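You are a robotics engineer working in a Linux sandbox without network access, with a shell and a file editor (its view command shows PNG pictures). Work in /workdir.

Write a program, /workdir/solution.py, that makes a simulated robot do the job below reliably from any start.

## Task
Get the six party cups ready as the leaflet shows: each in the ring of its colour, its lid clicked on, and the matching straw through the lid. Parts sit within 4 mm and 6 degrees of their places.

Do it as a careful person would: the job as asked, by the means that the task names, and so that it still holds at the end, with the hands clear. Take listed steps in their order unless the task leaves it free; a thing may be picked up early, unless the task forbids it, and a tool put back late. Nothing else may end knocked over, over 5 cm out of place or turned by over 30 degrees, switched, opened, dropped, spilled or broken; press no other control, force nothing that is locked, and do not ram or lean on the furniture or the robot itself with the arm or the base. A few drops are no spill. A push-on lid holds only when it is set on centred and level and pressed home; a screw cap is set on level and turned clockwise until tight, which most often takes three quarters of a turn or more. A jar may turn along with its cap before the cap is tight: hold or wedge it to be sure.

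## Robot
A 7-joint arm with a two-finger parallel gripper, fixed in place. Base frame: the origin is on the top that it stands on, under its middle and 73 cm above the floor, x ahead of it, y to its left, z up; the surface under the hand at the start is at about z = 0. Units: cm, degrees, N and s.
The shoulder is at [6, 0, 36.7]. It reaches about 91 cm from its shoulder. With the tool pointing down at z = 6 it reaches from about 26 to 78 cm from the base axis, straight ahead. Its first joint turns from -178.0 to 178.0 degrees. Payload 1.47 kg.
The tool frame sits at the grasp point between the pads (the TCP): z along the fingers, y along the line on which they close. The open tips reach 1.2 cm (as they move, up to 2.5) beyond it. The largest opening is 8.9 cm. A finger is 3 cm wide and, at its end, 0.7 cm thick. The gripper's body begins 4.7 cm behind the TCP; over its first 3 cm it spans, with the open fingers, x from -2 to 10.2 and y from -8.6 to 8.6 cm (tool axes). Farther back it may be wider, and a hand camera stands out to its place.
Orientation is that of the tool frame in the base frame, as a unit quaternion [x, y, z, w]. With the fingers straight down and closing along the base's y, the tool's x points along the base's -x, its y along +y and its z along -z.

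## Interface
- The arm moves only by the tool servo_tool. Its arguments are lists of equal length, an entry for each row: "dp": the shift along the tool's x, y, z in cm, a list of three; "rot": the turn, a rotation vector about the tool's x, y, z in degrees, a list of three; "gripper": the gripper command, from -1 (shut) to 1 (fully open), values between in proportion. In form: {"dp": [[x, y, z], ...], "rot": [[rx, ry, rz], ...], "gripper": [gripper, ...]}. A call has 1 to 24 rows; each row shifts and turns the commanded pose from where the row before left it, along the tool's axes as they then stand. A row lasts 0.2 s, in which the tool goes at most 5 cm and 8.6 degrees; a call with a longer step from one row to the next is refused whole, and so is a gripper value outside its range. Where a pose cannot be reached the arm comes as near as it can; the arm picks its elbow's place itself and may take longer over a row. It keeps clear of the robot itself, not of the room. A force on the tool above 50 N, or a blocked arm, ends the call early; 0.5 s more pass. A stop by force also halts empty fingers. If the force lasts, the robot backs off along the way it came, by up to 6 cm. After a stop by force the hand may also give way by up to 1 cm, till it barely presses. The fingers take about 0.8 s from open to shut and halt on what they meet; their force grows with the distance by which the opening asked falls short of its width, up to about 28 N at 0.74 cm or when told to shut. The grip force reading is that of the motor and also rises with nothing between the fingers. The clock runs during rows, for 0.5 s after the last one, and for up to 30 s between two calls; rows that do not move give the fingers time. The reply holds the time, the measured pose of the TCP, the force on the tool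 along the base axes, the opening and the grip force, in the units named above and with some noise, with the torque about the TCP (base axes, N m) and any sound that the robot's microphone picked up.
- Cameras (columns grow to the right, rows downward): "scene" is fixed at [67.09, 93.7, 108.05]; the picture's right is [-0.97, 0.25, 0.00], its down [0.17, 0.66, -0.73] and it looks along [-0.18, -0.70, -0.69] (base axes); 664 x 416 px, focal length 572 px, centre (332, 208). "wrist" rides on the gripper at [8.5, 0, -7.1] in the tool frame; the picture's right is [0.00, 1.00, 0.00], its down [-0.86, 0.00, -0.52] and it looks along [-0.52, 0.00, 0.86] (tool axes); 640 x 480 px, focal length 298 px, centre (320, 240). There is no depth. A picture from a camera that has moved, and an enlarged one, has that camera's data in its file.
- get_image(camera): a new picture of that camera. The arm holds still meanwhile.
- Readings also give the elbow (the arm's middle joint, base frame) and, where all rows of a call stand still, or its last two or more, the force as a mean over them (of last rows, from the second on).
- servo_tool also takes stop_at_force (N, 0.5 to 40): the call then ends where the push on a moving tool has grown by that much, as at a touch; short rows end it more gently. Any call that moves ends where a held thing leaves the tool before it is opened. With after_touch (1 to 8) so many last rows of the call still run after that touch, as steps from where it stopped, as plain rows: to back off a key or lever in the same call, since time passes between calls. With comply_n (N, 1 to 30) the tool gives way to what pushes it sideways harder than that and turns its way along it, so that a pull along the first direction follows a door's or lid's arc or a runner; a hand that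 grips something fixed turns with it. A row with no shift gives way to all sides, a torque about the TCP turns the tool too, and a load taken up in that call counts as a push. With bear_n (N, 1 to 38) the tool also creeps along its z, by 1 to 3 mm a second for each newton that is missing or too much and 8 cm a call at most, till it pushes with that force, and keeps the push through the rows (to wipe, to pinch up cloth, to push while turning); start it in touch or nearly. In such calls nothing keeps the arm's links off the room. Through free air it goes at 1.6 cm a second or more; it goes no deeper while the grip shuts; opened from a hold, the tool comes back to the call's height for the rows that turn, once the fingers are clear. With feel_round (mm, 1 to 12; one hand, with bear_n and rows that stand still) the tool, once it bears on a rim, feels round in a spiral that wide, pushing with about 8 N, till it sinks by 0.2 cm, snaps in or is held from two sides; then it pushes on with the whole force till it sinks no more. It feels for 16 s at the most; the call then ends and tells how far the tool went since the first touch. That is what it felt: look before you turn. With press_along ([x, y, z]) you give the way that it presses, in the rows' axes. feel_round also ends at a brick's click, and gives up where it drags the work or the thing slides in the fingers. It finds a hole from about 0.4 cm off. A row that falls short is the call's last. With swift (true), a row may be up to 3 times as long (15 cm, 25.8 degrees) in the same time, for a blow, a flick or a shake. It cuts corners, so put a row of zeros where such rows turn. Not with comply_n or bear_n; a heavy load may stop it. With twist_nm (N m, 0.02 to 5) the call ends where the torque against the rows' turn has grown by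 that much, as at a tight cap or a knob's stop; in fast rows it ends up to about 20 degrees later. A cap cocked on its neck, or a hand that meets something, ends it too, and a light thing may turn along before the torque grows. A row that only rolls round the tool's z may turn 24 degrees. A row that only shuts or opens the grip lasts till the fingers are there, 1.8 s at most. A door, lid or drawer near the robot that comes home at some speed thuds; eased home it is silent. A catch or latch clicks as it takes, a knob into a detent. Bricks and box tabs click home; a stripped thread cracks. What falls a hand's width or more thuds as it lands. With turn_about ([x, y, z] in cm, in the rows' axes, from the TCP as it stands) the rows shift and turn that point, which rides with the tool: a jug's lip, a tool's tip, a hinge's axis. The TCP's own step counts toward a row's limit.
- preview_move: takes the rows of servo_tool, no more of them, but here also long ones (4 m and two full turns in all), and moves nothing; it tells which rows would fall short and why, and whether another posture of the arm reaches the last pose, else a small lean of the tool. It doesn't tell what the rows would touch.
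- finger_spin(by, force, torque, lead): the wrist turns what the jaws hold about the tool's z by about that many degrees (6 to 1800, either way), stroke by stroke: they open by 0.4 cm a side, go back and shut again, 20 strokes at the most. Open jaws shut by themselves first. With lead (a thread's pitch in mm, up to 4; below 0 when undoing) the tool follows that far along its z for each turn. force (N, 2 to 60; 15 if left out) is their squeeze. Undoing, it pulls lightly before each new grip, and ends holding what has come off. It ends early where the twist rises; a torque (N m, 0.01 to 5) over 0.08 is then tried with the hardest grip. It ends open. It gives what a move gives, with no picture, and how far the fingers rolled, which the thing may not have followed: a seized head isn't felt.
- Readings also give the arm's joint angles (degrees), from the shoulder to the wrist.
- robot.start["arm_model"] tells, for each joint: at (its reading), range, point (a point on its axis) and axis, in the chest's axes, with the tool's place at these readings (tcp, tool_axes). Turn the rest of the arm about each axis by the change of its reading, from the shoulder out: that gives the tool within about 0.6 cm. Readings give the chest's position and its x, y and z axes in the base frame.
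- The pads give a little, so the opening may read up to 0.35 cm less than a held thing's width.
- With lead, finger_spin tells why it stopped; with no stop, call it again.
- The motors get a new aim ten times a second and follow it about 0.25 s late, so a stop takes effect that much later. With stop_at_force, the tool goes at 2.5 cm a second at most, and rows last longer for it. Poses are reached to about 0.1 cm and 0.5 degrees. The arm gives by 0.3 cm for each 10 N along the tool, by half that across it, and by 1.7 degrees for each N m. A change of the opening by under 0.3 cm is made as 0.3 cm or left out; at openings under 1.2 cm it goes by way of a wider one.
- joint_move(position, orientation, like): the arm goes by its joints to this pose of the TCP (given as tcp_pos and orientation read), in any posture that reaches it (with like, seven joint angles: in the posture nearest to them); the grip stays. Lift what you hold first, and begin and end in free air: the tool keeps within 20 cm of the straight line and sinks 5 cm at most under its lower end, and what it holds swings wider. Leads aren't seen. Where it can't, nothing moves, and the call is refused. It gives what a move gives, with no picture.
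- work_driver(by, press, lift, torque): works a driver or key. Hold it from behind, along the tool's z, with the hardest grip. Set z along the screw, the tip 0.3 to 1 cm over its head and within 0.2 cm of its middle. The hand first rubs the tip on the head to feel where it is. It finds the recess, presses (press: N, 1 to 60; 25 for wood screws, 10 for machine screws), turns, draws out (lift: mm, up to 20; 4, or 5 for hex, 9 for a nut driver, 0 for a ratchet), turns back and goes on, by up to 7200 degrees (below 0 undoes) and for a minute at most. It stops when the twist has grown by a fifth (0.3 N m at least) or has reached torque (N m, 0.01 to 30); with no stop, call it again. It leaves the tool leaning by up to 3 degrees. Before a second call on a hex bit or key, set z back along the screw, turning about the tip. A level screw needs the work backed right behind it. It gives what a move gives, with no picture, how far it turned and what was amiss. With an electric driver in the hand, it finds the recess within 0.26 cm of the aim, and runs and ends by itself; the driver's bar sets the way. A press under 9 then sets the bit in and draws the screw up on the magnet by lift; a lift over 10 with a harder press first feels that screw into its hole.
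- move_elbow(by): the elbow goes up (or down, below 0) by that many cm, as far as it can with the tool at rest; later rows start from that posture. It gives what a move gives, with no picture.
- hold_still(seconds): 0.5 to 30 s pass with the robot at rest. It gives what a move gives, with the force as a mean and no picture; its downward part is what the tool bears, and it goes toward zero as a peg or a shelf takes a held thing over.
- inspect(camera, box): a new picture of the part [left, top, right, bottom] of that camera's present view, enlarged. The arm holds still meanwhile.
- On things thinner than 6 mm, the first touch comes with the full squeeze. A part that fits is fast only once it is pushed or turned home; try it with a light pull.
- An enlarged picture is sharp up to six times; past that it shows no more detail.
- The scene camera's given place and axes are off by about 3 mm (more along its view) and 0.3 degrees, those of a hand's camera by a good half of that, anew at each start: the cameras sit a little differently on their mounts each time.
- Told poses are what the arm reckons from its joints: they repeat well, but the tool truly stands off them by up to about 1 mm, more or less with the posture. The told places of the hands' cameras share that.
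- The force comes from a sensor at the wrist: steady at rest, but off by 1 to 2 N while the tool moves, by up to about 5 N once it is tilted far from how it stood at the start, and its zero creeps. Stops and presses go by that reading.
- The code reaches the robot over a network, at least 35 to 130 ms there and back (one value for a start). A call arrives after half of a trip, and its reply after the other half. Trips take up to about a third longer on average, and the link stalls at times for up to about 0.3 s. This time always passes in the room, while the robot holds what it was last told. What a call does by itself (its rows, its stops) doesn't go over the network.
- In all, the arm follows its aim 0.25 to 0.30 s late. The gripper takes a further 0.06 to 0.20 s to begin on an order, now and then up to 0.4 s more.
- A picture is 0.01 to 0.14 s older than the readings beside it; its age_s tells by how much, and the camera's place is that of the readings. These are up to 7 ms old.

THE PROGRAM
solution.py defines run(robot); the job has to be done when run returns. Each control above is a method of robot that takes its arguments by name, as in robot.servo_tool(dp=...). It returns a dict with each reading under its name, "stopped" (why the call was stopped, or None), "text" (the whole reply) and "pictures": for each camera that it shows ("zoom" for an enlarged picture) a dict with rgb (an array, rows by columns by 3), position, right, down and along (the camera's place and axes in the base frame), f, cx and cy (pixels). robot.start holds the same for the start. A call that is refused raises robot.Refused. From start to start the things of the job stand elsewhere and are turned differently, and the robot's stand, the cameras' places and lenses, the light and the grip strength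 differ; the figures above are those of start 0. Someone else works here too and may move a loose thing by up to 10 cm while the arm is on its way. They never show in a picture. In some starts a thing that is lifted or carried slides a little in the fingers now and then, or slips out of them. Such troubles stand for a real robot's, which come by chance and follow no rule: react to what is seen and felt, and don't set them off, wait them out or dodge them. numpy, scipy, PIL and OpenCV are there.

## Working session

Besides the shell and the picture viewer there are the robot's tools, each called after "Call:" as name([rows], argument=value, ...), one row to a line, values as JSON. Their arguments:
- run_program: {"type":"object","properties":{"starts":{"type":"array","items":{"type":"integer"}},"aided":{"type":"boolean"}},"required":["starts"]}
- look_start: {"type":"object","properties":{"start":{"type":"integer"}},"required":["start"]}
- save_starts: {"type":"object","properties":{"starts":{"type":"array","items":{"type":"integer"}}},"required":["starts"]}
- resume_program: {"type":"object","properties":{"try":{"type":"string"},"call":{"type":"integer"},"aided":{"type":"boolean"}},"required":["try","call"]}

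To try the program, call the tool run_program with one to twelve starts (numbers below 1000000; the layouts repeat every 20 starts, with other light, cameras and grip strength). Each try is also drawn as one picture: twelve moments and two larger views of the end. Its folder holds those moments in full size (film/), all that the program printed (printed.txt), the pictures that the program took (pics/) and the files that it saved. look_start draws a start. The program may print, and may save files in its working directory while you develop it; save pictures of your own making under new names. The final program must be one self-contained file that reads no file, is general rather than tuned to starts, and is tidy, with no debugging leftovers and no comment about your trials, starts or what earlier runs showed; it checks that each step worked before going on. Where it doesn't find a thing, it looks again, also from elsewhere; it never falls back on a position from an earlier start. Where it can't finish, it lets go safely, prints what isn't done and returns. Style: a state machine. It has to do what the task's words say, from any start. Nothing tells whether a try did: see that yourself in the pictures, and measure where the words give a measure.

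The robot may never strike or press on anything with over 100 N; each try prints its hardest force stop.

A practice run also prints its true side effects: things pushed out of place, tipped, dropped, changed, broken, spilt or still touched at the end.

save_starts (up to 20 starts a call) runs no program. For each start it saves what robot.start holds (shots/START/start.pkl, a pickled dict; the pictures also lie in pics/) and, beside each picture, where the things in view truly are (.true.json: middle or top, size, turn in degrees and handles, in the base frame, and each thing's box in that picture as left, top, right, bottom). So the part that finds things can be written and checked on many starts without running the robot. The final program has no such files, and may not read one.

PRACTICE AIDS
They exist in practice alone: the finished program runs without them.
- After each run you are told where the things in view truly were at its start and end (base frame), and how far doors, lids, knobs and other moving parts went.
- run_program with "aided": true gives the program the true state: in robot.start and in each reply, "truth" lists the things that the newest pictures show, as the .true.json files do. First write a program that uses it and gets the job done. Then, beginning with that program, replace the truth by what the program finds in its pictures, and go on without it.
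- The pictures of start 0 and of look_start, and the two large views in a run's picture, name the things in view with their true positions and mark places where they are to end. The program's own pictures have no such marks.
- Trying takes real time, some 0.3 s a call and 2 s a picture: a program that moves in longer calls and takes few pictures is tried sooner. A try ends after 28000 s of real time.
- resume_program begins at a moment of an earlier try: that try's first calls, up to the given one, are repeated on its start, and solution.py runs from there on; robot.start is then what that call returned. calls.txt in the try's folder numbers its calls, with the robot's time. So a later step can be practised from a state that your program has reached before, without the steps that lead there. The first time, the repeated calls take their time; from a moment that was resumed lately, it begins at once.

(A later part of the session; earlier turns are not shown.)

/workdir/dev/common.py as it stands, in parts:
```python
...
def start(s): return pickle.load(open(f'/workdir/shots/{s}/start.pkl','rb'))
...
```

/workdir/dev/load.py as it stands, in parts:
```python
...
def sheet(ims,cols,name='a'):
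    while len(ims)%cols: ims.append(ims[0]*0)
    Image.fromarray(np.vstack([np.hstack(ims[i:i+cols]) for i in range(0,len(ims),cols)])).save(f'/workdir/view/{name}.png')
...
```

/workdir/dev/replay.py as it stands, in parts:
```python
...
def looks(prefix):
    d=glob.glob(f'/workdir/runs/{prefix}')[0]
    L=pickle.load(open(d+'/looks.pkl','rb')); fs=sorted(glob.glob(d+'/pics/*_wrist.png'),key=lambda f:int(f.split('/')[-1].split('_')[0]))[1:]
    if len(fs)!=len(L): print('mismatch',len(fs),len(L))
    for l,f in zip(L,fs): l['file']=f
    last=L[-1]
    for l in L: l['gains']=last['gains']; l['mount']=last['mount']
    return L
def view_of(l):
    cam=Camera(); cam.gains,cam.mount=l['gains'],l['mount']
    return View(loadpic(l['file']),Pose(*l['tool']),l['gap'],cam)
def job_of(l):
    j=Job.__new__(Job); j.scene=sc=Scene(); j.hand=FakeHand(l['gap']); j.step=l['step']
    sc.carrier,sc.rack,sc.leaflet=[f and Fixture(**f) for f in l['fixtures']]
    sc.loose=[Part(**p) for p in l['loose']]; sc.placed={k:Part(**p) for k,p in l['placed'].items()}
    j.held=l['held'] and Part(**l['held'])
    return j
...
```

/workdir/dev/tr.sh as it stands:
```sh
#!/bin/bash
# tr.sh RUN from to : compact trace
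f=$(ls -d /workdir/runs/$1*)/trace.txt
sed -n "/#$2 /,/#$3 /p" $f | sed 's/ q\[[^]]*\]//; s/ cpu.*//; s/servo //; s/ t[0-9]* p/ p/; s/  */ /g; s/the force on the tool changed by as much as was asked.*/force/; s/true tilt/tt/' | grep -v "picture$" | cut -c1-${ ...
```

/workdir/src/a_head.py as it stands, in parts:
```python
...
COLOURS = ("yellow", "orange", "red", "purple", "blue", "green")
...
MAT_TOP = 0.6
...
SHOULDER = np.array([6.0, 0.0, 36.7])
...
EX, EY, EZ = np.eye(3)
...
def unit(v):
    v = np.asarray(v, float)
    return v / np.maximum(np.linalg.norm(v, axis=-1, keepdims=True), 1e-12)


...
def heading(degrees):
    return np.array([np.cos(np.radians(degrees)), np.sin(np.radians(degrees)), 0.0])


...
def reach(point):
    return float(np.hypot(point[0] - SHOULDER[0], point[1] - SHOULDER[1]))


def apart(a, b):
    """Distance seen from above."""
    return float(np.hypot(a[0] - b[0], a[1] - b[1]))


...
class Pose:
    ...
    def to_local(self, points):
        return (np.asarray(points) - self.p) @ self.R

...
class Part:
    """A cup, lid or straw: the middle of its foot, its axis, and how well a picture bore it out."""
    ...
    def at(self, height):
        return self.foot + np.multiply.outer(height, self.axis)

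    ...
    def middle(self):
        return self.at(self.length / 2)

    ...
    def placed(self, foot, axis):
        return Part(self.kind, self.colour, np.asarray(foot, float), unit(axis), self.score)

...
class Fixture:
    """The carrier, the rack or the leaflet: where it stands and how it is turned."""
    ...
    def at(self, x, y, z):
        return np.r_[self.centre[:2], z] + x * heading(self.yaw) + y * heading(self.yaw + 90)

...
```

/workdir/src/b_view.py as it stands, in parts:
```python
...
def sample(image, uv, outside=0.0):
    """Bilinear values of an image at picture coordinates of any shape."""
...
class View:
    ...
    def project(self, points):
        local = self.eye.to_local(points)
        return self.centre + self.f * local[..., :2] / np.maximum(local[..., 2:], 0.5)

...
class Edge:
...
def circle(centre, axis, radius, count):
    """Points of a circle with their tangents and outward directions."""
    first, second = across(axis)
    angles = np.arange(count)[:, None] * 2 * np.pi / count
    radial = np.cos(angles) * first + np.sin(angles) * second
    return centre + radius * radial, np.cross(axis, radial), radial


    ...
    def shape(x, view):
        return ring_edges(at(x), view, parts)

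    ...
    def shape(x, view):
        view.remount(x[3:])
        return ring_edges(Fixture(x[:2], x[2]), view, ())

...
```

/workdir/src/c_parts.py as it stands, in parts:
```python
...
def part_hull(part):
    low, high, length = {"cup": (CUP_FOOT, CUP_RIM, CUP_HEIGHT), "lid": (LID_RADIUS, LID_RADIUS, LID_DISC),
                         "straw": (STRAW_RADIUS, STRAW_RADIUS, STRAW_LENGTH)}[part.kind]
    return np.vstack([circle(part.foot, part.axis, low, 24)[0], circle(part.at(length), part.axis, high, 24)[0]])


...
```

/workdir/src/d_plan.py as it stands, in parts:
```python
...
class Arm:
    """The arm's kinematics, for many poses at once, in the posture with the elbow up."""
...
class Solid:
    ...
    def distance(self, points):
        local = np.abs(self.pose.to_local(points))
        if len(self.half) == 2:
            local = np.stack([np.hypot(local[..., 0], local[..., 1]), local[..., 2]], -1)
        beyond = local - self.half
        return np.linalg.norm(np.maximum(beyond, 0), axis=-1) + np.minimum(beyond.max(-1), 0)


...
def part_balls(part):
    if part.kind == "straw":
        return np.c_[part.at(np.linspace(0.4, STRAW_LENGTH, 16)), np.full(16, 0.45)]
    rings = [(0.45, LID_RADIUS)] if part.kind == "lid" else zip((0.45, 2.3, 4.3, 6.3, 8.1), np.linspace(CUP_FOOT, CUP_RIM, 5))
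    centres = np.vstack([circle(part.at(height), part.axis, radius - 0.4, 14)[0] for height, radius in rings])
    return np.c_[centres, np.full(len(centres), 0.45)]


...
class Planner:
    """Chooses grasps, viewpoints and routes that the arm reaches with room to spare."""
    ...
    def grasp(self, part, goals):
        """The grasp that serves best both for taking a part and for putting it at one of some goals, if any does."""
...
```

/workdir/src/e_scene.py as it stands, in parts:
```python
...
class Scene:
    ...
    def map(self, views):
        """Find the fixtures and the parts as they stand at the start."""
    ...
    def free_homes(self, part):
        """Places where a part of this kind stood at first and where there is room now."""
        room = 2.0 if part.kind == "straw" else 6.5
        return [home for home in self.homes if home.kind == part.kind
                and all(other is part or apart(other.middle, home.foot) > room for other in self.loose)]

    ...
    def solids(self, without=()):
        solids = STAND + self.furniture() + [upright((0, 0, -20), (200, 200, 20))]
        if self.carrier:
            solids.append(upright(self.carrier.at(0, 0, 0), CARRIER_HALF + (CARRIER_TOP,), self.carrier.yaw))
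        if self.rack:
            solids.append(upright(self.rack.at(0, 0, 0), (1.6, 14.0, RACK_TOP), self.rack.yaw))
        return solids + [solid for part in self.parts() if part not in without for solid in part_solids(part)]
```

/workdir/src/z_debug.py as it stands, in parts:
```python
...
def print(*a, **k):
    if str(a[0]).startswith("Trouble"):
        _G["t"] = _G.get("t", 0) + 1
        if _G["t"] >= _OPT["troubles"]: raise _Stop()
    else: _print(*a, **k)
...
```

```bash
cd /workdir; dev/tr.sh 024_start204 42 58 150; tail -5 runs/024_start204/trace.txt | cut -c1-200; grep "^   [a-z]* cup \[" runs/024_start204/trace.txt | head; ls runs/024_start204/film
```

```text
 #42 n16 p[27.15 20.48 20.27] F[-0.3 -0.2 -0.8] g7.28/0.0 
 #44 n16 p[13.76 35.69 15.83] F[-0.5 -0.3 -0.2] g7.28/0.0 
 locate yellow cup [16.93 34.26 0.41] tilt 13.3 s0.79 err [ 0.05 -0.06 -0.05] tt 13 True
 grasp lean -10 grounded False cost 0.12
== take ('cup', 'yellow')
 #46 n4 p[14.23 34.92 12.8 ] F[-0.3 -0.1 -0.1] g7.28/0.0 
 #47 n12 p[15.04 34.35 8.45] F[-0.3 -0.3 -0.2] g7.28/0.0 
 locate yellow cup [16.91 34.19 0.44] tilt 13.3 s0.78 err [ 0.03 -0.09 -0.02] tt 13 True
 #49 n2 p[15.11 34.21 8.41] F[-0.2 -0.3 -0.1] g7.28/0.0 
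 #50 n2 p[14.99 34.23 8.39] F[-0.2 -0.5 -0.2] g7.28/0.0 
 #51 n1 p[14.99 34.24 8.41] F[-0.2 -0.3 0. ] g5.61/7.8 
 #52 n6 p[13.31 34.36 15.75] F[-0.3 -0.4 -0.3] g5.24/0.0 
== carry ('cup', 'yellow')
 #54 n13 p[13.34 34.37 16.06] F[-0.5 -0.5 -0.2] g5.24/0.0 stopped in row 1: the held thing left the tool; the commanded pose is now the measured one
!! trouble the move was stopped: stopped in row 1: the held thing left the tool; the commanded pose is now the measured one
== recover ('cup', 'yellow')
 #55 n4 p[13.3 34.38 19.09] F[-0.3 -0.5 -0.3] g5.24/0.1 
!! trouble the yellow cup has left the fingers
== recover ('cup', 'yellow')
 #57 n4 p[13.31 34.39 22.09] F[-0.3 -0.4 -0.3] g5.24/0.0 
== choose ('cup', 'yellow')
== search ('cup', 'yellow')
 #59 n11 p[15.35 33.58 29.45] F[-0.3 -0.2 -0.2] g5.24/0.1 
 #60 move_ n0 p[15.33 33.59 29.46] F[-0.3 -0.2 -0.3] g5.24/0.0 
 #62 n11 p[18.13 32.27 29.49] F[-0.2 0.1 -0.5] g5.24/0.1 
 #63 move_ n0 p[18.13 32.26 29.49] F[-0.1 0. -0.3] g5.24/0.1 
 #66 n16 p[16.28 38.33 29.45] F[ 0. -0.1 -0.4] g5.24/0.0 
 #69 n12 p[12.94 35.83 32.51] F[ 0. 0.1 -0.4] g5.24/0.0 
 #71 n12 p[ 9.92 33.02 29.48] F[ 0. -0.1 -0.5] g5.24/0.0 
 found yellow cup [16.33 39.63 2.77] tilt 87.0 s0.88 [0.79 0.61 0.05] err [-0.1 -0.09 -0.21] tt 85
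== approach ('cup', 'yellow')
!! trouble there is no room to grasp the yellow cup
== recover ('cup', 'yellow')
 #73 n4 p[ 9.89 33.1 32.49] F[ 0. 0. -0.6] g5.24/0.1 
== choose ('cup', 'yellow')
== search ('cup', 'yellow')
 #75 n18 p[14.28 37.98 32.54] F[ 0.1 -0.1 0. ] g5.24/0.0 
 #77 n18 p[19.42 42.21 29.83] F[-0.1 -0.1 -0.1] g5.24/0.0 
 #80 n18 p[21.13 46.48 29.49] F[ 0.1 0. -0.4] g5.24/0.0 
 #83 n17 p[15.4 43.58 29.53] F[ 0. -0.3 -0.5] g5.24/0.0 
 found yellow cup [16.36 39.68 2.63] tilt 84.8 s0.83 [0.79 0.6 0.09] err [-0.06 -0.06 -0.19] tt 85
== approach ('cup', 'yellow')
!! trouble there is no room to grasp the yellow cup
== recover ('cup', 'yellow')
 #85 n4 p[15.41 43.56 32.47] F[ 0.2 -0.1 -0.5] g5.24/0.0 
== choose ('cup', 'yellow')
== search ('cup', 'yellow')
 #87 n16 p[17.55 43.05 31.1 ] F[-0.1 -0.1 -0.2] g5.24/0.2 
 #89 n15 p[19.55 42.33 29.84] F[-0.2 -0.3 -0.2] g5.24/0.1 
 #92 n11 p[20.23 44.04 29.85] F[-0.1 0. -0.3] g5.24/0.1 
 #94 n10 p[21.16 46.5 29.41] F[ 0.1 -0.2 -0.3] g5.24/0.1 
 #97 n12 p[18.13 44.7 39.58] F[ 0.2 0. -0.4] g5.24/0.0 
 #99 n12 p[15.47 43.6 29.44] F[ 0.1 0.1 -0.3] g5.24/0.0 
 found yellow cup [16.38 39.69 2.65] tilt 84.6 s0.80 [0.79 0.6 0.09] err [-0.05 -0.04 -0.15] tt 85
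== approach ('cup', 'yellow')
!! trouble there is no room to grasp the yellow cup
== recover ('cup', 'yellow')
 #101 n4 p[15.47 43.59 32.46] F[ 0.1 -0.1 -0.1] g5.24/0.1 
== choose ('cup', 'yellow')
== search ('cup', 'yellow')
 #103 n12 p[20.07 43.64 30.88] F[ 0.2 0.1 -0.3] g5.24/0.1 
 #105 n11 p[24.02 43.16 29.52] F[-0.3 0.2 0. ] g5.24/0.1 
 #108 n11 p[21.06 46.5 29.45] F[ 0.1 0. -0.5] g5.24/0.1 
 #111 n14 p[16.03 44.66 29.39] F[ 0.3 0. -0.2] g5.24/0.0 
 found yellow cup [16.37 39.75 2.61] tilt 84.0 s0.74 [0.79 0.6 0.1 ] err [-0.05 -0.01 -0.15] tt 85
== approach ('cup', 'yellow')
!! trouble there is no room to grasp the yellow cup
== recover ('cup', 'yellow')
 #113 n4 p[16.11 44.67 32.49] F[ 0.1 0.1 -0.3] g5.24/0.0 
== choose ('cup', 'yellow')
== search ('cup', 'yellow')
 #115 n16 p[19.57 41.94 32.46] F[ 0.2 -0.1 -0.2] g5.24/0.0 
 #117 n16 p[22.66 38.99 29.44] F[ 0. -0.1 -0.3] g5.24/0.1 
 #120 n19 p[21.19 46.49 29.47] F[ 0. 0.3 -0.2] g5.24/0.0 
 #123 n17 p[15.42 43.66 29.47] F[ 0.2 -0.2 -0.1] g5.24/0.0 
 found yellow cup [16.39 39.71 2.64] tilt 84.3 s0.84 [0.79 0.6 0.1 ] err [-0.04 -0.03 -0.13] tt 85
== approach ('cup', 'yellow')
!! trouble there is no room to grasp the yellow cup
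== recover ('cup', 'yellow')
 #125 n4 p[15.54 43.65 32.49] F[ 0.3 0.1 -0.5] g5.24/0.2 
 #126 joint n0 p[14.1 37.1 39.99] F[-0.1 0. -0.4] g5.24/0.1 
== choose ('cup', 'yellow')
== search ('cup', 'yellow')
 #128 n15 p[19.29 38.51 45.99] F[ 0.2 0. -0.5] g5.24/0.0 
 #130 n14 p[22.72 39.04 29.46] F[ 0.1 -0.1 -0.2] g5.24/0.1 
 #133 n19 p[21.17 46.52 29.55] F[ 0.1 -0.1 -0.3] g5.24/0.0 
 #136 n14 p[15.64 45.87 43.45] F[ 0.1 -0.4 -0.4] g5.24/0.1 
 #138 n14 p[11.15 45.03 28.31] F[-0.2 -0.1 0.1] g5.24/0.0 
 found yellow cup [16.36 39.73 2.64] tilt 84.4 s0.81 [0.8 0.6 0.1] err [-0.06 -0.02 -0.15] tt 85
== approach ('cup', 'yellow')
!! trouble there is no room to grasp the yellow cup
   #138 servo n14 t220 p[11.15 45.03 28.31] F[-0.2 -0.1  0.1] g5.24/0.0 q[ 65   2  23 122 -12  59 -68] 
   #139 picture
   found yellow cup [16.36 39.73  2.64] tilt 84.4 s0.81 [0.8 0.6 0.1] err [-0.06 -0.02 -0.15] true tilt 85
== approach ('cup', 'yellow') cpu 35
!! trouble there is no room to grasp the yellow cup
   yellow cup [16.74 34.24  0.58] tilt 12.7 s0.79 
   orange cup [31.14 45.3   0.47] tilt 0.4 s0.68 
   red cup [16.95 45.7   0.6 ] tilt 13.6 s0.67 
   purple cup [29.   33.71  0.44] tilt 0.4 s0.71 
   blue cup [42.39 43.26  0.52] tilt 1.0 s0.83 
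   green cup [17.11 25.7   0.63] tilt 15.6 s0.76 
00_0s.png
01_17s.png
02_31s.png
03_52s.png
04_70s.png
05_90s.png
06_102s.png
07_125s.png
08_141s.png
09_170s.png
10_195s.png
11_221s.png
```

```bash
cd /workdir/dev; cat > t25.py <<'E'
from replay import *
L=looks('024_start204'); S=[l for l in L if l['state']=='search'][:3]
sheet([np.uint8(view_of(l).rgb.clip(0,1)**0.8*255) for l in S],3)
print([(t['name'],np.round(t['centre'],1),t['tilt']) for t in S[0]['truth'] if 'cup' in t['name']])
E
python3 t25.py
```

```text
[('cup carrier', array([27.5,  2.5,  2.9]), 0), ('party cup', array([15.7, 46.8,  4.6]), 11), ('party cup', array([31.2, 45.1,  4.9]), 0), ('party cup', array([19.8, 42.3,  3.2]), 85), ('party cup', array([16.1, 25.7,  4.7]), 16), ('party cup', array([42.2, 43. ,  4.9]), 0), ('party cup', array([29. , 33.7,  4.9]), 0), ('cup lid', array([ 16.1, -27.2,   1.7]), 0), ('cup lid', array([ 28.2, -17.5,   1.7]), 0), ('cup lid', array([ 30.3, -29.5,   1.7]), 0)]
```

View /workdir/view/a.png

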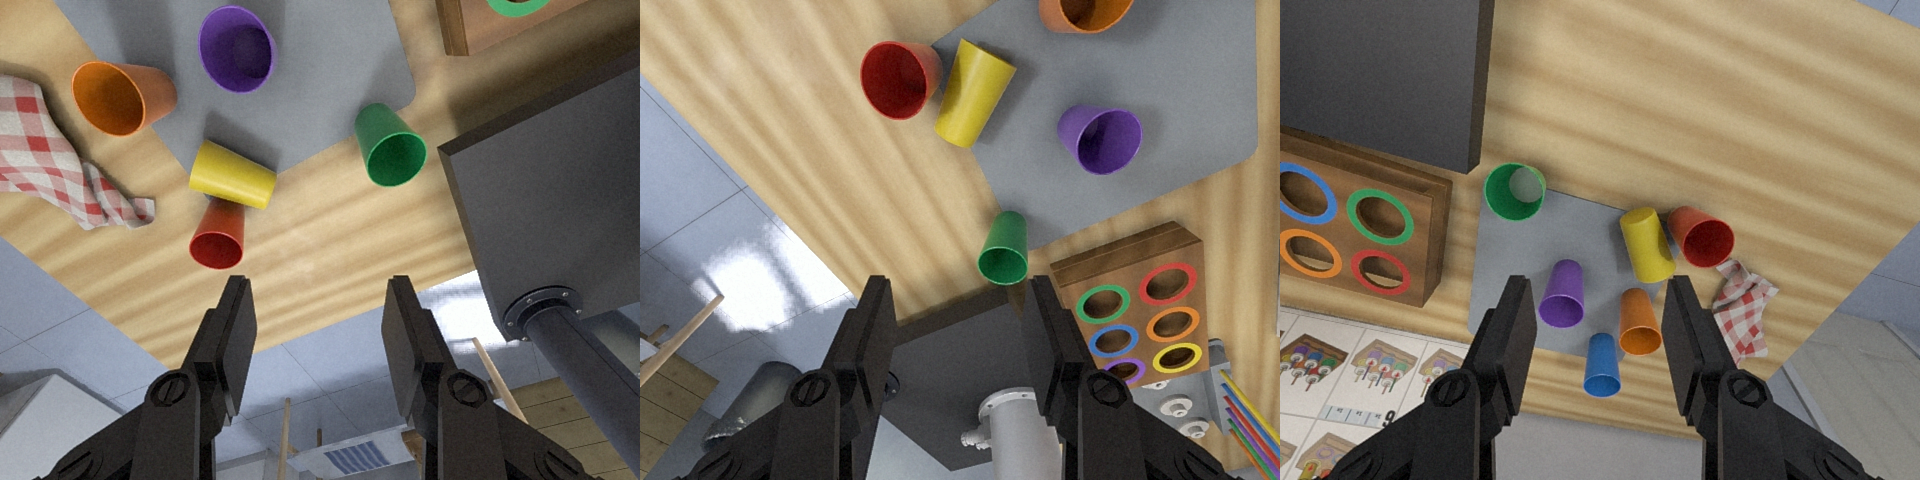

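```bash
cd /workdir; ls -t view pics | head -40; cd dev; cat > t26.py <<'E'
from replay import *
best=None
for run in ('024_start200','024_start201','024_start205','024_start206'):
    L=looks(run); lf=Fixture(**L[-1]['fixtures'][2]); sl=np.radians(60)
    way,up=heading(lf.yaw+90),np.cos(sl)*heading(lf.yaw)+np.sin(sl)*EZ
    a,b=np.meshgrid(np.linspace(21,-21,1100),np.linspace(29.7,0,778)); P=lf.at(0,0,MAT_TOP)+a[...,None]*way+b[...,None]*up
    acc=np.zeros(P.shape[:2]+(3,)); q=np.zeros(P.shape[:2])
    for l in L[::2]:
        v=view_of(l); loc=v.eye.to_local(P); n=np.cross(way,up); d=P-v.eye.p; r=np.linalg.norm(d,axis=2)
        w=sample(v.free,v.project(P))*(loc[...,2]>5)*np.abs(d@n)/r**3*(l['state'] in('survey','calibrate','inspect'))
        m=w>q; acc[m]=sample(v.rgb,v.project(P))[m]; q[m]=w[m]
    if best is None or np.median(q)>best[0]: best=(np.median(q),acc)
Image.fromarray(np.uint8(best[1].clip(0,1)**0.7*255)).save('/workdir/view/a.png')
E
python3 t26.py
```

```text
view:
a.png
b.png
sc16.png
sc12.png
sc8.png
sc4.png
sc0.png

pics:
```

View /workdir/view/a.png

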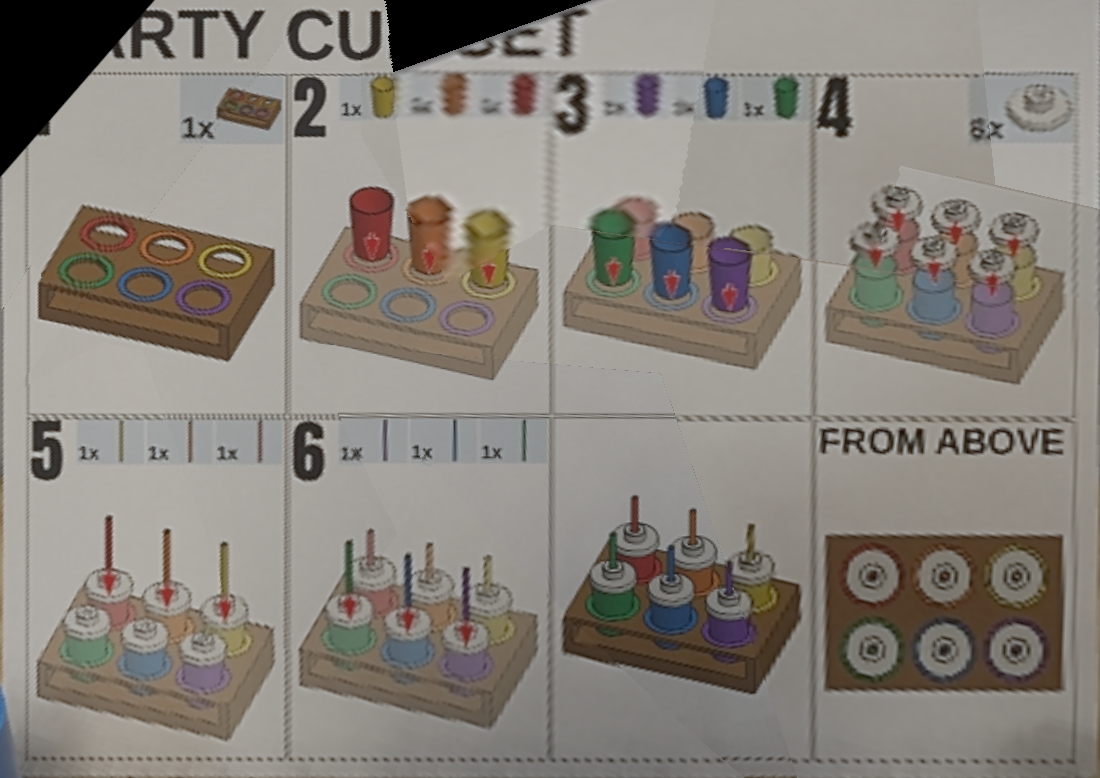

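```bash
cd /workdir/dev; nproc; cat > mc.py <<'E'
from replay import *
import sys,copy
from multiprocessing import Pool
RUNS=['024_start%d'%k for k in (200,201,202,203,205,206,208,209,210)]
LS={r:pickle.load(open('/workdir/runs/'+r+'/looks.pkl','rb')) for r in RUNS}
def case(kind,seed):
    rng=np.random.default_rng(seed); r=RUNS[seed%len(RUNS)]; L=LS[r]; c=COLOURS[rng.integers(6)]
    l=[l for l in L if l['state']=='approach' and l['step']==(kind,c)][0]; sc=job_of(l).scene
    sc.homes=[Part(**dict(p,axis=EZ)) for p in [x for x in L if x['state']=='approach'][0]['loose'] if p['axis'][2]>0.996]
    goal=sc.goal(kind,c); p=min([p for p in sc.loose if p.name==goal.name],key=lambda p:apart(p.foot,goal.foot)); home=p.foot.copy(); sc.loose.remove(p)
    sol=[s for s in sc.solids() if s.half!=(200,200,20)]
    def clear(q):
        b=part_balls(q); return min((s.distance(b[:,:3])-b[:,3]).min() for s in sol)
    for _ in range(1000):
        mid=home+max(rng.uniform(-0.5,1),0)*(goal.foot-home)+rng.normal(0,5,3); yaw=rng.uniform(0,360)
        ax={'cup':unit(heading(yaw)+0.075*EZ),'lid':EZ,'straw':heading(yaw)}[kind]; mid[2]={'cup':2.58,'lid':1.12,'straw':0.4}[kind]+0.3
        q=p.placed(mid-p.length/2*ax,ax)
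        if clear(q)>0: break
    if rng.random()<0.6:
        for _ in range(50):
            n=q.placed(q.foot+0.2*heading(yaw+90),ax)
            if clear(n)<0: break
            q=n
    sc.loose.append(q)
    return Planner(Arm(pickle.load(open('/workdir/runs/'+r+'/start.pkl','rb'))),sc),q,goal,clear(q),r
def lean_of(g): return np.degrees(np.arctan2(g.hold.axis[0],-g.hold.axis[2]))
if __name__=='__main__':
    def one(a):
        pl,q,goal,cl,r=case(*a); sc=pl.scene
        g=pl.grasp(q,[goal])
        if g: return 'direct',lean_of(g),g.cost
        g=pl.grasp(q,sc.free_homes(q))
        if g: return 'stand',lean_of(g),g.cost
        old=pl.placing; pl.placing=lambda *a:(0,0); g=pl.grasp(q,[goal]); pl.placing=old
        if g: return 'relocate',lean_of(g),g.cost
        keep=sc.loose; sc.loose=[q]; g=pl.grasp(q,[goal]) or pl.grasp(q,sc.free_homes(q))
        if g: return 'neighbours',lean_of(g),g.cost
        return 'none',cl,seed_of(a)
    seed_of=lambda a:a[1]
    for kind in sys.argv[1:]:
        with Pool(4) as P: out=P.map(one,[(kind,s) for s in range(60)])
        print(kind,Counter(o[0] for o in out)); print('  ',' '.join('%s%.0f/%.0f'%(o[0][0],o[1],o[2]) for o in out))
E
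time OMP_NUM_THREADS=1 python3 mc.py cup straw lid
```

```text
2
cup Counter({'direct': 43, 'none': 9, 'neighbours': 5, 'relocate': 2, 'stand': 1})
   d-35/3 d-75/19 n0/2 d-55/7 n-40/4 d-45/4 d-55/3 d-20/3 d-40/3 d-50/5 d80/6 n55/5 d-55/5 d-15/3 d-50/5 n11/15 d-70/13 d-50/6 d-15/3 d-60/6 d80/6 d-45/3 n6/22 d-45/4 d-60/8 n1/25 d-25/2 n3/27 s90/4 d65/5 d-70/11 d-60/11 d70/4 d-45/3 n-50/2 d-55/8 n0/36 d70/9 d55/3 d85/7 d45/5 d-35/3 r90/7 d-60/8 n16/44 d-50/4 d-75/20 d-65/11 r90/9 d-55/4 n21/50 n90/6 d50/4 d-55/5 d70/7 d-35/4 n45/6 d70/5 n1/58 d-40/6
straw Counter({'direct': 46, 'none': 14})
   d-65/12 d-70/14 d-55/7 n0/3 d-50/7 d-75/22 d-50/5 d-70/14 n0/8 d-65/10 d-70/17 n0/11 n0/12 n0/13 d-70/15 d-55/10 d-80/25 d-60/11 d-55/9 d-50/7 d-25/6 n0/21 d-70/16 n0/23 n0/24 d-65/11 d-50/7 d-75/18 d-85/32 d-55/7 n0/30 d-80/24 d-75/17 d-70/16 d-55/9 d-40/12 d-50/6 n1/37 n1/38 d-80/24 d-90/38 n0/41 d-50/9 d-75/20 d-80/24 d-55/8 d-75/19 d-55/5 d-70/16 d-80/27 d-65/13 d-50/9 d-55/8 n1/53 d-55/10 d-50/9 n0/56 d-70/19 d-40/7 d-55/12
lid Counter({'direct': 57, 'none': 3})
   d0/0 d-5/1 d40/4 d0/0 d-10/3 d-10/4 d-5/3 d0/0 d-20/1 d0/0 d0/0 d0/0 n6/12 n6/13 d5/3 d-5/1 d-20/1 d0/0 d0/0 d-15/2 d0/0 d-25/2 d0/0 d0/0 d-5/0 d-20/2 d-5/0 d-10/1 d-10/4 d0/0 d-25/3 d-10/1 d-15/1 d0/0 d-5/1 d-25/3 d-10/3 d-10/5 d0/0 d-10/4 n3/40 d-10/1 d-5/3 d-15/1 d-25/3 d0/0 d-25/4 d0/0 d-15/4 d-5/1 d-5/0 d-5/0 d-15/2 d-5/0 d0/0 d-5/2 d0/0 d-10/1 d-20/1 d-5/1
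real	6m13.534s
user	12m15.736s
sys	0m0.310s
```

```bash
cd /workdir/dev; cat > mc2.py <<'E'
from mc import *
def pic(pl,q,size=300,k=4.0):
    xs=np.linspace(-size/2/k,size/2/k,size); P=np.stack(np.meshgrid(q.middle[0]+xs,q.middle[1]-xs),-1); im=np.full((size,size,3),40,np.uint8)
    for z,col in ((1.0,(90,90,90)),(5.0,(150,150,150)),(8.0,(200,200,200)),(14.0,(120,120,255))):
        G=np.concatenate([P,np.full((size,size,1),z)],-1).reshape(-1,3)
        for s in pl.scene.solids(without=[q]): im[(s.distance(G)<0).reshape(size,size)]=col
    f=lambda p:tuple(np.int32([(p[0]-q.middle[0])*k+size/2,size/2-(p[1]-q.middle[1])*k]))
    cv2.fillConvexPoly(im,cv2.convexHull(np.int32([f(p) for p in part_hull(q)])),(255,200,0)); cv2.circle(im,f(q.top),3,(255,0,0),-1); cv2.line(im,f(q.middle),f(q.middle+unit((SHOULDER-q.middle)*[1,1,0])*10),(0,255,0),1)
    return im
if __name__=='__main__':
    ims=[]
    for kind,seeds in (('cup',(2,15,22,25,27,36,44,50,58)),('straw',(3,8,11,12,13,21,23,24,30,37,38,41)),('lid',(12,13,40))):
        for s in seeds:
            pl,q,goal,cl,r=case(kind,s); im=pic(pl,q,250,4.0); cv2.putText(im,'%s %d r%.0f'%(kind,s,reach(q.middle)),(3,12),0,0.45,(255,255,0),1); ims.append(im)
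    sheet(ims,6)
E
python3 mc2.py
```

```text
(no output)
```

View /workdir/view/a.png

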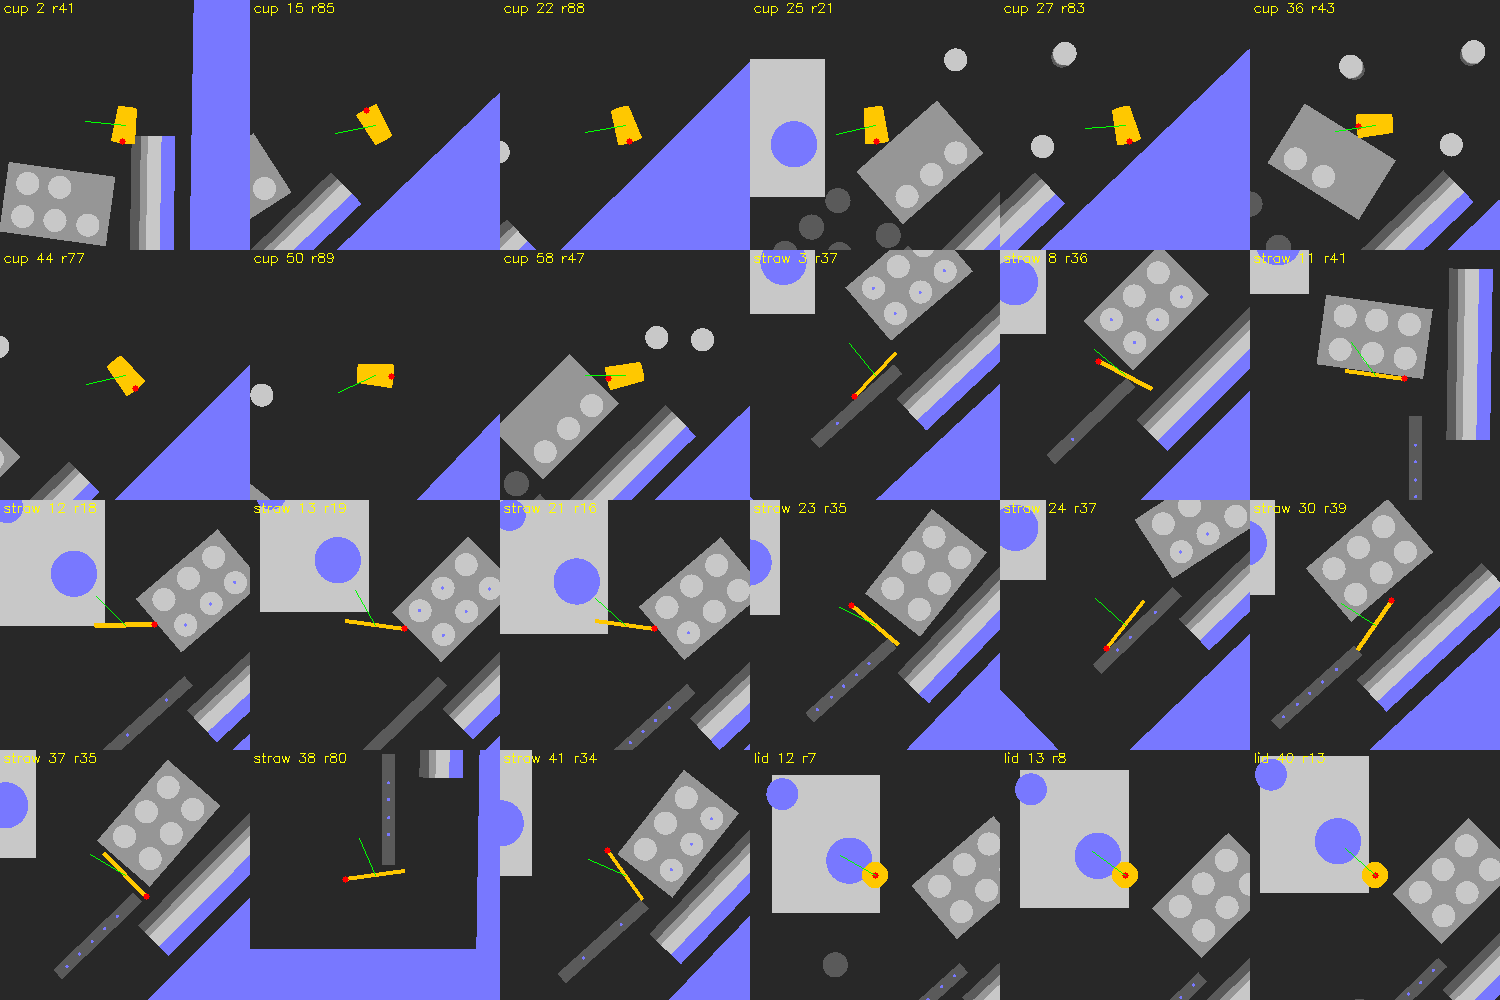

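```bash
cd /workdir; dev/tr.sh 024_start208 82 97 210 | cut -c1-210; grep -h "#8[4-7] \|#9[2-5] " runs/024_start208/trace.txt | grep -o "q\[.*\]" | tr '\n' ' '; echo; dev/tr.sh 024_start208 612 623 150 | tail -12;  dev/tr.sh 024_start202 558 604 130 | grep -v "n1 " | grep "check\|upper\|==\|!!\|found\|locate"; dev/tr.sh 024_start210 598 614 130 | grep check
```

```text
 #82 n1 p[54.11 -1.53 10.25] F[-0.1 -0. -0.1] g7.25/0.1 
 #83 n5 p[54.13 -1.49 17.8 ] F[-0.2 0.1 0. ] g7.25/0.2 
 check_placed orange cup [54.59 -1.44 2.19] tilt 2.1 s0.70 err [ 0.15 0.2 -0.06] tt 0 True
== choose ('cup', 'orange')
== approach ('cup', 'red')
 #85 preview would fall short: row 8, 9, 10, 11 (row 8: the arm is stretched; short by 2.4 cm and 2.0 degrees; another posture of the arm reaches the last pose)
 #86 move_ n0 p[54.12 -1.5 17.8 ] F[-0.3 -0.1 -0.1] g7.25/0.0 
 #87 preview would fall short: row 8, 9, 10, 11 (row 8: the arm is stretched; short by 2.3 cm and 2.0 degrees; another posture of the arm reaches the last pose)
!! trouble the arm cannot follow the route
== recover ('cup', 'red')
 #88 n4 p[54.14 -1.56 20.8 ] F[-0.1 0. 0.1] g7.25/0.0 
== choose ('cup', 'red')
== approach ('cup', 'red')
 #89 preview would fall short: row 8, 9, 10, 11 (row 8: the arm is stretched; short by 2.3 cm and 2.0 degrees; another posture of the arm reaches the last pose)
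 #90 move_ n0 p[54.13 -1.56 20.79] F[-0.5 -0.1 0. ] g7.25/0.0 
 #91 preview would fall short: row 8, 9, 10, 11 (row 8: the arm is stretched; short by 2.3 cm and 2.0 degrees; another posture of the arm reaches the last pose)
!! trouble the arm cannot follow the route
== recover ('cup', 'red')
 #92 n4 p[54.12 -1.46 23.78] F[0.1 0. 0.1] g7.25/0.1 
 #93 joint n0 p[43.95 -1.16 39.98] F[-0.1 0.3 0. ] g7.25/0.0 
== choose ('cup', 'red')
== approach ('cup', 'red')
 #95 n15 p[70.02 25.52 15.98] F[0.4 0.4 0.3] g7.25/0.0 
 locate red cup [70.53 25.85 0.5 ] tilt 0.6 s0.58 err [-0.01 0.07 -0.15] tt 0 True
 grasp lean 5 grounded False cost 0.10
== take ('cup', 'red')
 #97 n4 p[69.97 25.69 13.2 ] F[0. 0. 0.3] g7.25/0.0 
q[ -43   27   54  121  124  -25 -134] q[ -49   23   59  115  142  -32 -153] q[ -2 -19   0 124   0  75   0] q[16 51  9 70 -8 54 -3] 
 upper end 15.20 err [-0.1 0.11 -0.02] tt 0
== thread_straw ('straw', 'blue')
 #616 n4 p[50.05 5.6 27.64] F[-0.4 0.2 -0.6] g0.73/1.6 
 #617 n2 p[49.81 5.54 27.11] F[-0.5 0.3 -0.4] g0.73/1.7 
 #618 n2 p[49.96 5.62 27.01] F[-0.8 0.1 -0.1] g0.73/1.8 
 #619 n2 p[49.84 5.64 27.09] F[-0.8 0.4 -0.4] g0.73/1.6 
 #620 n2 p[49.81 5.53 27.01] F[-0.6 0.2 -0.5] g0.73/1.2 
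 #621 n10 p[49.48 5.52 26.08] F[-0.8 0.5 2.3] g0.67/1.5 
 #622 n8 p[49.64 5.46 25.13] F[-0.7 0.1 -0.3] g0.73/1.5 stopped in row 8: force
!! trouble the straw missed the hole
== recover ('straw', 'blue')
 #623 n6 p[49.53 5.41 33.76] F[-0.8 0.3 -0.4] g0.73/2.0 
== carry ('straw', 'green')
 check_hold green straw [-2.26 0.04 14.05] tilt 170.3 s0.49 axis [ 9.66 -0.28 -56.48] err [-0.06 -0.02 -0.12] tt 0 True
 check_carrier [ 30.21 -23.75] 172.2 s0.43 False
== inspect ('straw', 'green')
 check_carrier [ 30.2 -23.78] 172.2 s0.61 True
 check_placed yellow straw [ 21.36 -27.04 2.83] tilt 0.9 s0.50 err [ 0.02 -0.14 0.23] tt 4 False
 check_placed lid [ 21.38 -26.91 10.01] tilt 1.0 s0.81 err [-0.01 -0.03 0.03] tt 0 True
 check_placed orange straw [ 29.69 -27.97 2.53] tilt 2.1 s0.58 err [-0.06 0.05 -0.08] tt 3 True
 check_placed red straw [ 37.74 -28.86 2.57] tilt 0.6 s0.70 err [-0. -0.02 -0.03] tt 2 True
 check_placed purple straw [ 22.86 -18.44 2.5 ] tilt 0.1 s0.52 err [ 0.04 -0.04 -0.1 ] tt 0 True
 check_placed blue straw [ 30.74 -19.32 2.86] tilt 0.6 s0.61 err [-0.15 0.11 0.26] tt 1 True
 check_placed lid [ 38.96 -20.58 10.01] tilt 1.0 s0.69 err [-0.05 -0. 0.03] tt 0 True
== carry ('straw', 'green')
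 check_hold green straw [ 1.61 0.1 14.17] tilt 174.9 s0.53 axis [ -5.07 -0.39 -57.07] err [ 1.52 -1.05 0.18] tt 1 False
 check_carrier [ 30.2 -23.78] 172.2 s0.61 False
== carry ('straw', 'green')
 check_hold green straw [-2.32 -0. 13.95] tilt 169.9 s0.75 axis [ 10.04 0. -56.41] err [-0.01 0.01 -0.04] tt 15 False
 check_carrier [ 30.18 -23.8 ] 172.1 s0.55 True
 check_placed lid [ 38.94 -20.61 10.02] tilt 1.4 s0.71 err [-0.04 -0.03 0.05] tt 0 True
== carry ('straw', 'green')
 check_hold green straw [ 1.64 -0.04 14.15] tilt 174.9 s0.53 axis [ -5.08 0.23 -57.07] err [ 1.62 -1.02 0.23] tt 0 False
 check_carrier [ 30.18 -23.8 ] 172.1 s0.55 False
== carry ('straw', 'green')
 check_hold green straw [-2.29 -0.01 13.93] tilt 169.9 s0.69 axis [ 10.01 -0.02 -56.42] err [-0.1 0.06 -0.03] tt 15 False
 check_carrier [ 30.15 -23.76] 172.3 s0.56 True
 check_placed lid [ 38.82 -20.54 10.02] tilt 0.5 s0.71 err [-0.17 0.07 0.04] tt 0 True
== carry ('straw', 'green')
 check_hold green straw [-2.24 0.03 14. ] tilt 170.1 s0.52 axis [ 9.83 -0.26 -56.45] err [-0. 0.07 -0.09] tt 0 True
 check_carrier [ 30.15 -23.76] 172.3 s0.56 False
== line_up ('straw', 'green')
== aim_straw ('straw', 'green')
 check_hold green straw [-2.9 0.01 15.11] tilt 168.4 s0.64 axis [ 11.54 -0.35 -56.12] err [-0.24 0.18 -1.29] tt 0 True
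 check_placed lid [ 38.94 -20.53 10.02] tilt 0.9 s0.68 err [-0.05 0.08 0.04] tt 0 True
 upper end 14.45 err [-0.24 0.18 -1.29] tt 0
== aim_straw ('straw', 'green')
 check_hold green straw [-2.92 0.01 15.15] tilt 168.3 s0.64 axis [ 11.61 -0.48 -56.11] err [-0.12 0.14 -1.34] tt 2 True
 check_placed lid [ 38.95 -20.54 10.02] tilt 0.2 s0.77 err [-0.05 0.06 0.04] tt 0 True
 upper end 14.20 err [-0.12 0.14 -1.34] tt 2
== thread_straw ('straw', 'green')
 upper end 14.50 err [-0.12 0.18 -1.44] tt 2
!! trouble the straw missed the hole
== recover ('straw', 'green')
 check_placed green straw [41.89 2.4 2.52] tilt 0.5 s0.87 err [ 0.15 -0.05 -0.08] tt 1 True
 check_carrier [38.87 -6.44] -135.2 s0.78 True
 check_placed yellow straw [ 35.93 -15.12 2.5 ] tilt 0.4 s0.72 err [-0.05 -0.06 -0.1 ] tt 0 True
 check_placed orange straw [41.7 -9.51 2.45] tilt 0.1 s0.62 err [ 0.01 -0.09 -0.15] tt 0 True
 check_placed red straw [47.58 -3.75 2.28] tilt 0.6 s0.56 err [ 0.06 -0.16 -0.32] tt 4 False
 check_placed lid [47.58 -3.73 10.03] tilt 0.1 s0.79 err [5.78 5.66 0.05] tt 0 True
 check_placed purple straw [30.24 -9.53 2.61] tilt 0.6 s0.71 err [-0.06 -0.05 0.01] tt 0 True
 check_placed blue straw [35.61 -3.54 2.76] tilt 1.0 s0.69 err [ 0.04 -0.1 0.16] tt 2 True
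 check_placed green straw [41.62 2.32 2.54] tilt 1.2 s0.68 err [ 0.08 -0.1 -0.06] tt 1 True
```

```bash
cd /workdir/dev; grep -o "#[0-9]* .*q\[[^]]*\]" ../runs/024_start208/trace.txt | sed -n '38,62p' | sed 's/ servo.* p\[/ [/; s/ F.*q/ q/; s/  */ /g' | awk 'NR%3==1'; cat > t27.py <<'E'
from replay import *
L=looks('024_start202'); ims=[]
S=[l for l in L if l['step']==('straw','green') and l['state'] in('carry','aim_straw')][:8]
for l in S:
    v=view_of(l); im=np.uint8(v.rgb.clip(0,1)**0.6*255)[190:420,275:365]; im=cv2.resize(im,None,fx=2.5,fy=2.5,interpolation=cv2.INTER_CUBIC); cv2.putText(im,'%d %s'%(l['n'],l['state']),(3,12),0,0.45,(255,255,0),1); ims.append(im)
sheet(ims,8)
import collections
T=[]
for d in sorted(glob.glob('/workdir/runs/024_*')):
    L=pickle.load(open(d+'/looks.pkl','rb')); print(d[-3:],[t['tilt'] for t in [l for l in L if l['state']=='inspect' or l is L[-1]][-1]['truth'] if 'straw' in t['name']],end=' ')
E
python3 t27.py
```

```text
#72 [48.8 19.34 30.9 ] q[ 17 -13 7 144 6 24 -7]
#77 [54.24 -1.6 15.86] q[ 7 13 -1 141 56 0 -56]
#81 [54.11 -1.54 10.26] q[-34 32 43 135 72 -20 -81]
#86 move_ n0 t139 p[54.12 -1.5 17.8 ] q[ -43 27 54 121 124 -25 -134]
#92 [54.12 -1.46 23.78] q[ -49 23 59 115 142 -32 -153]
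#97 [69.97 25.69 13.2 ] q[16 53 9 72 -8 50 -3]
#101 [70.35 25.88 8.73] q[17 59 8 69 -9 47 -3]
#106 [61.12 2.9 21.02] q[ -2 20 5 113 -1 42 -14]
#110 [61.17 2.84 10.82] q[ -2 32 4 114 -2 29 -14]
200 [2, 2, 4, 2, 1, 2] 201 [1, 0, 0, 1, 0, 0] 202 [2, 3, 4, 1, 1, 0] 203 [0, 3, 0, 4, 0, 0] 204 [0, 0, 0, 0, 0, 0] 205 [2, 0, 0, 0, 1, 0] 206 [1, 1, 1, 0, 0, 0] 208 [0, 1, 0, 1, 0, 0] 209 [0, 1, 1, 2, 1, 0] 210 [4, 0, 0, 1, 2, 0] 
```

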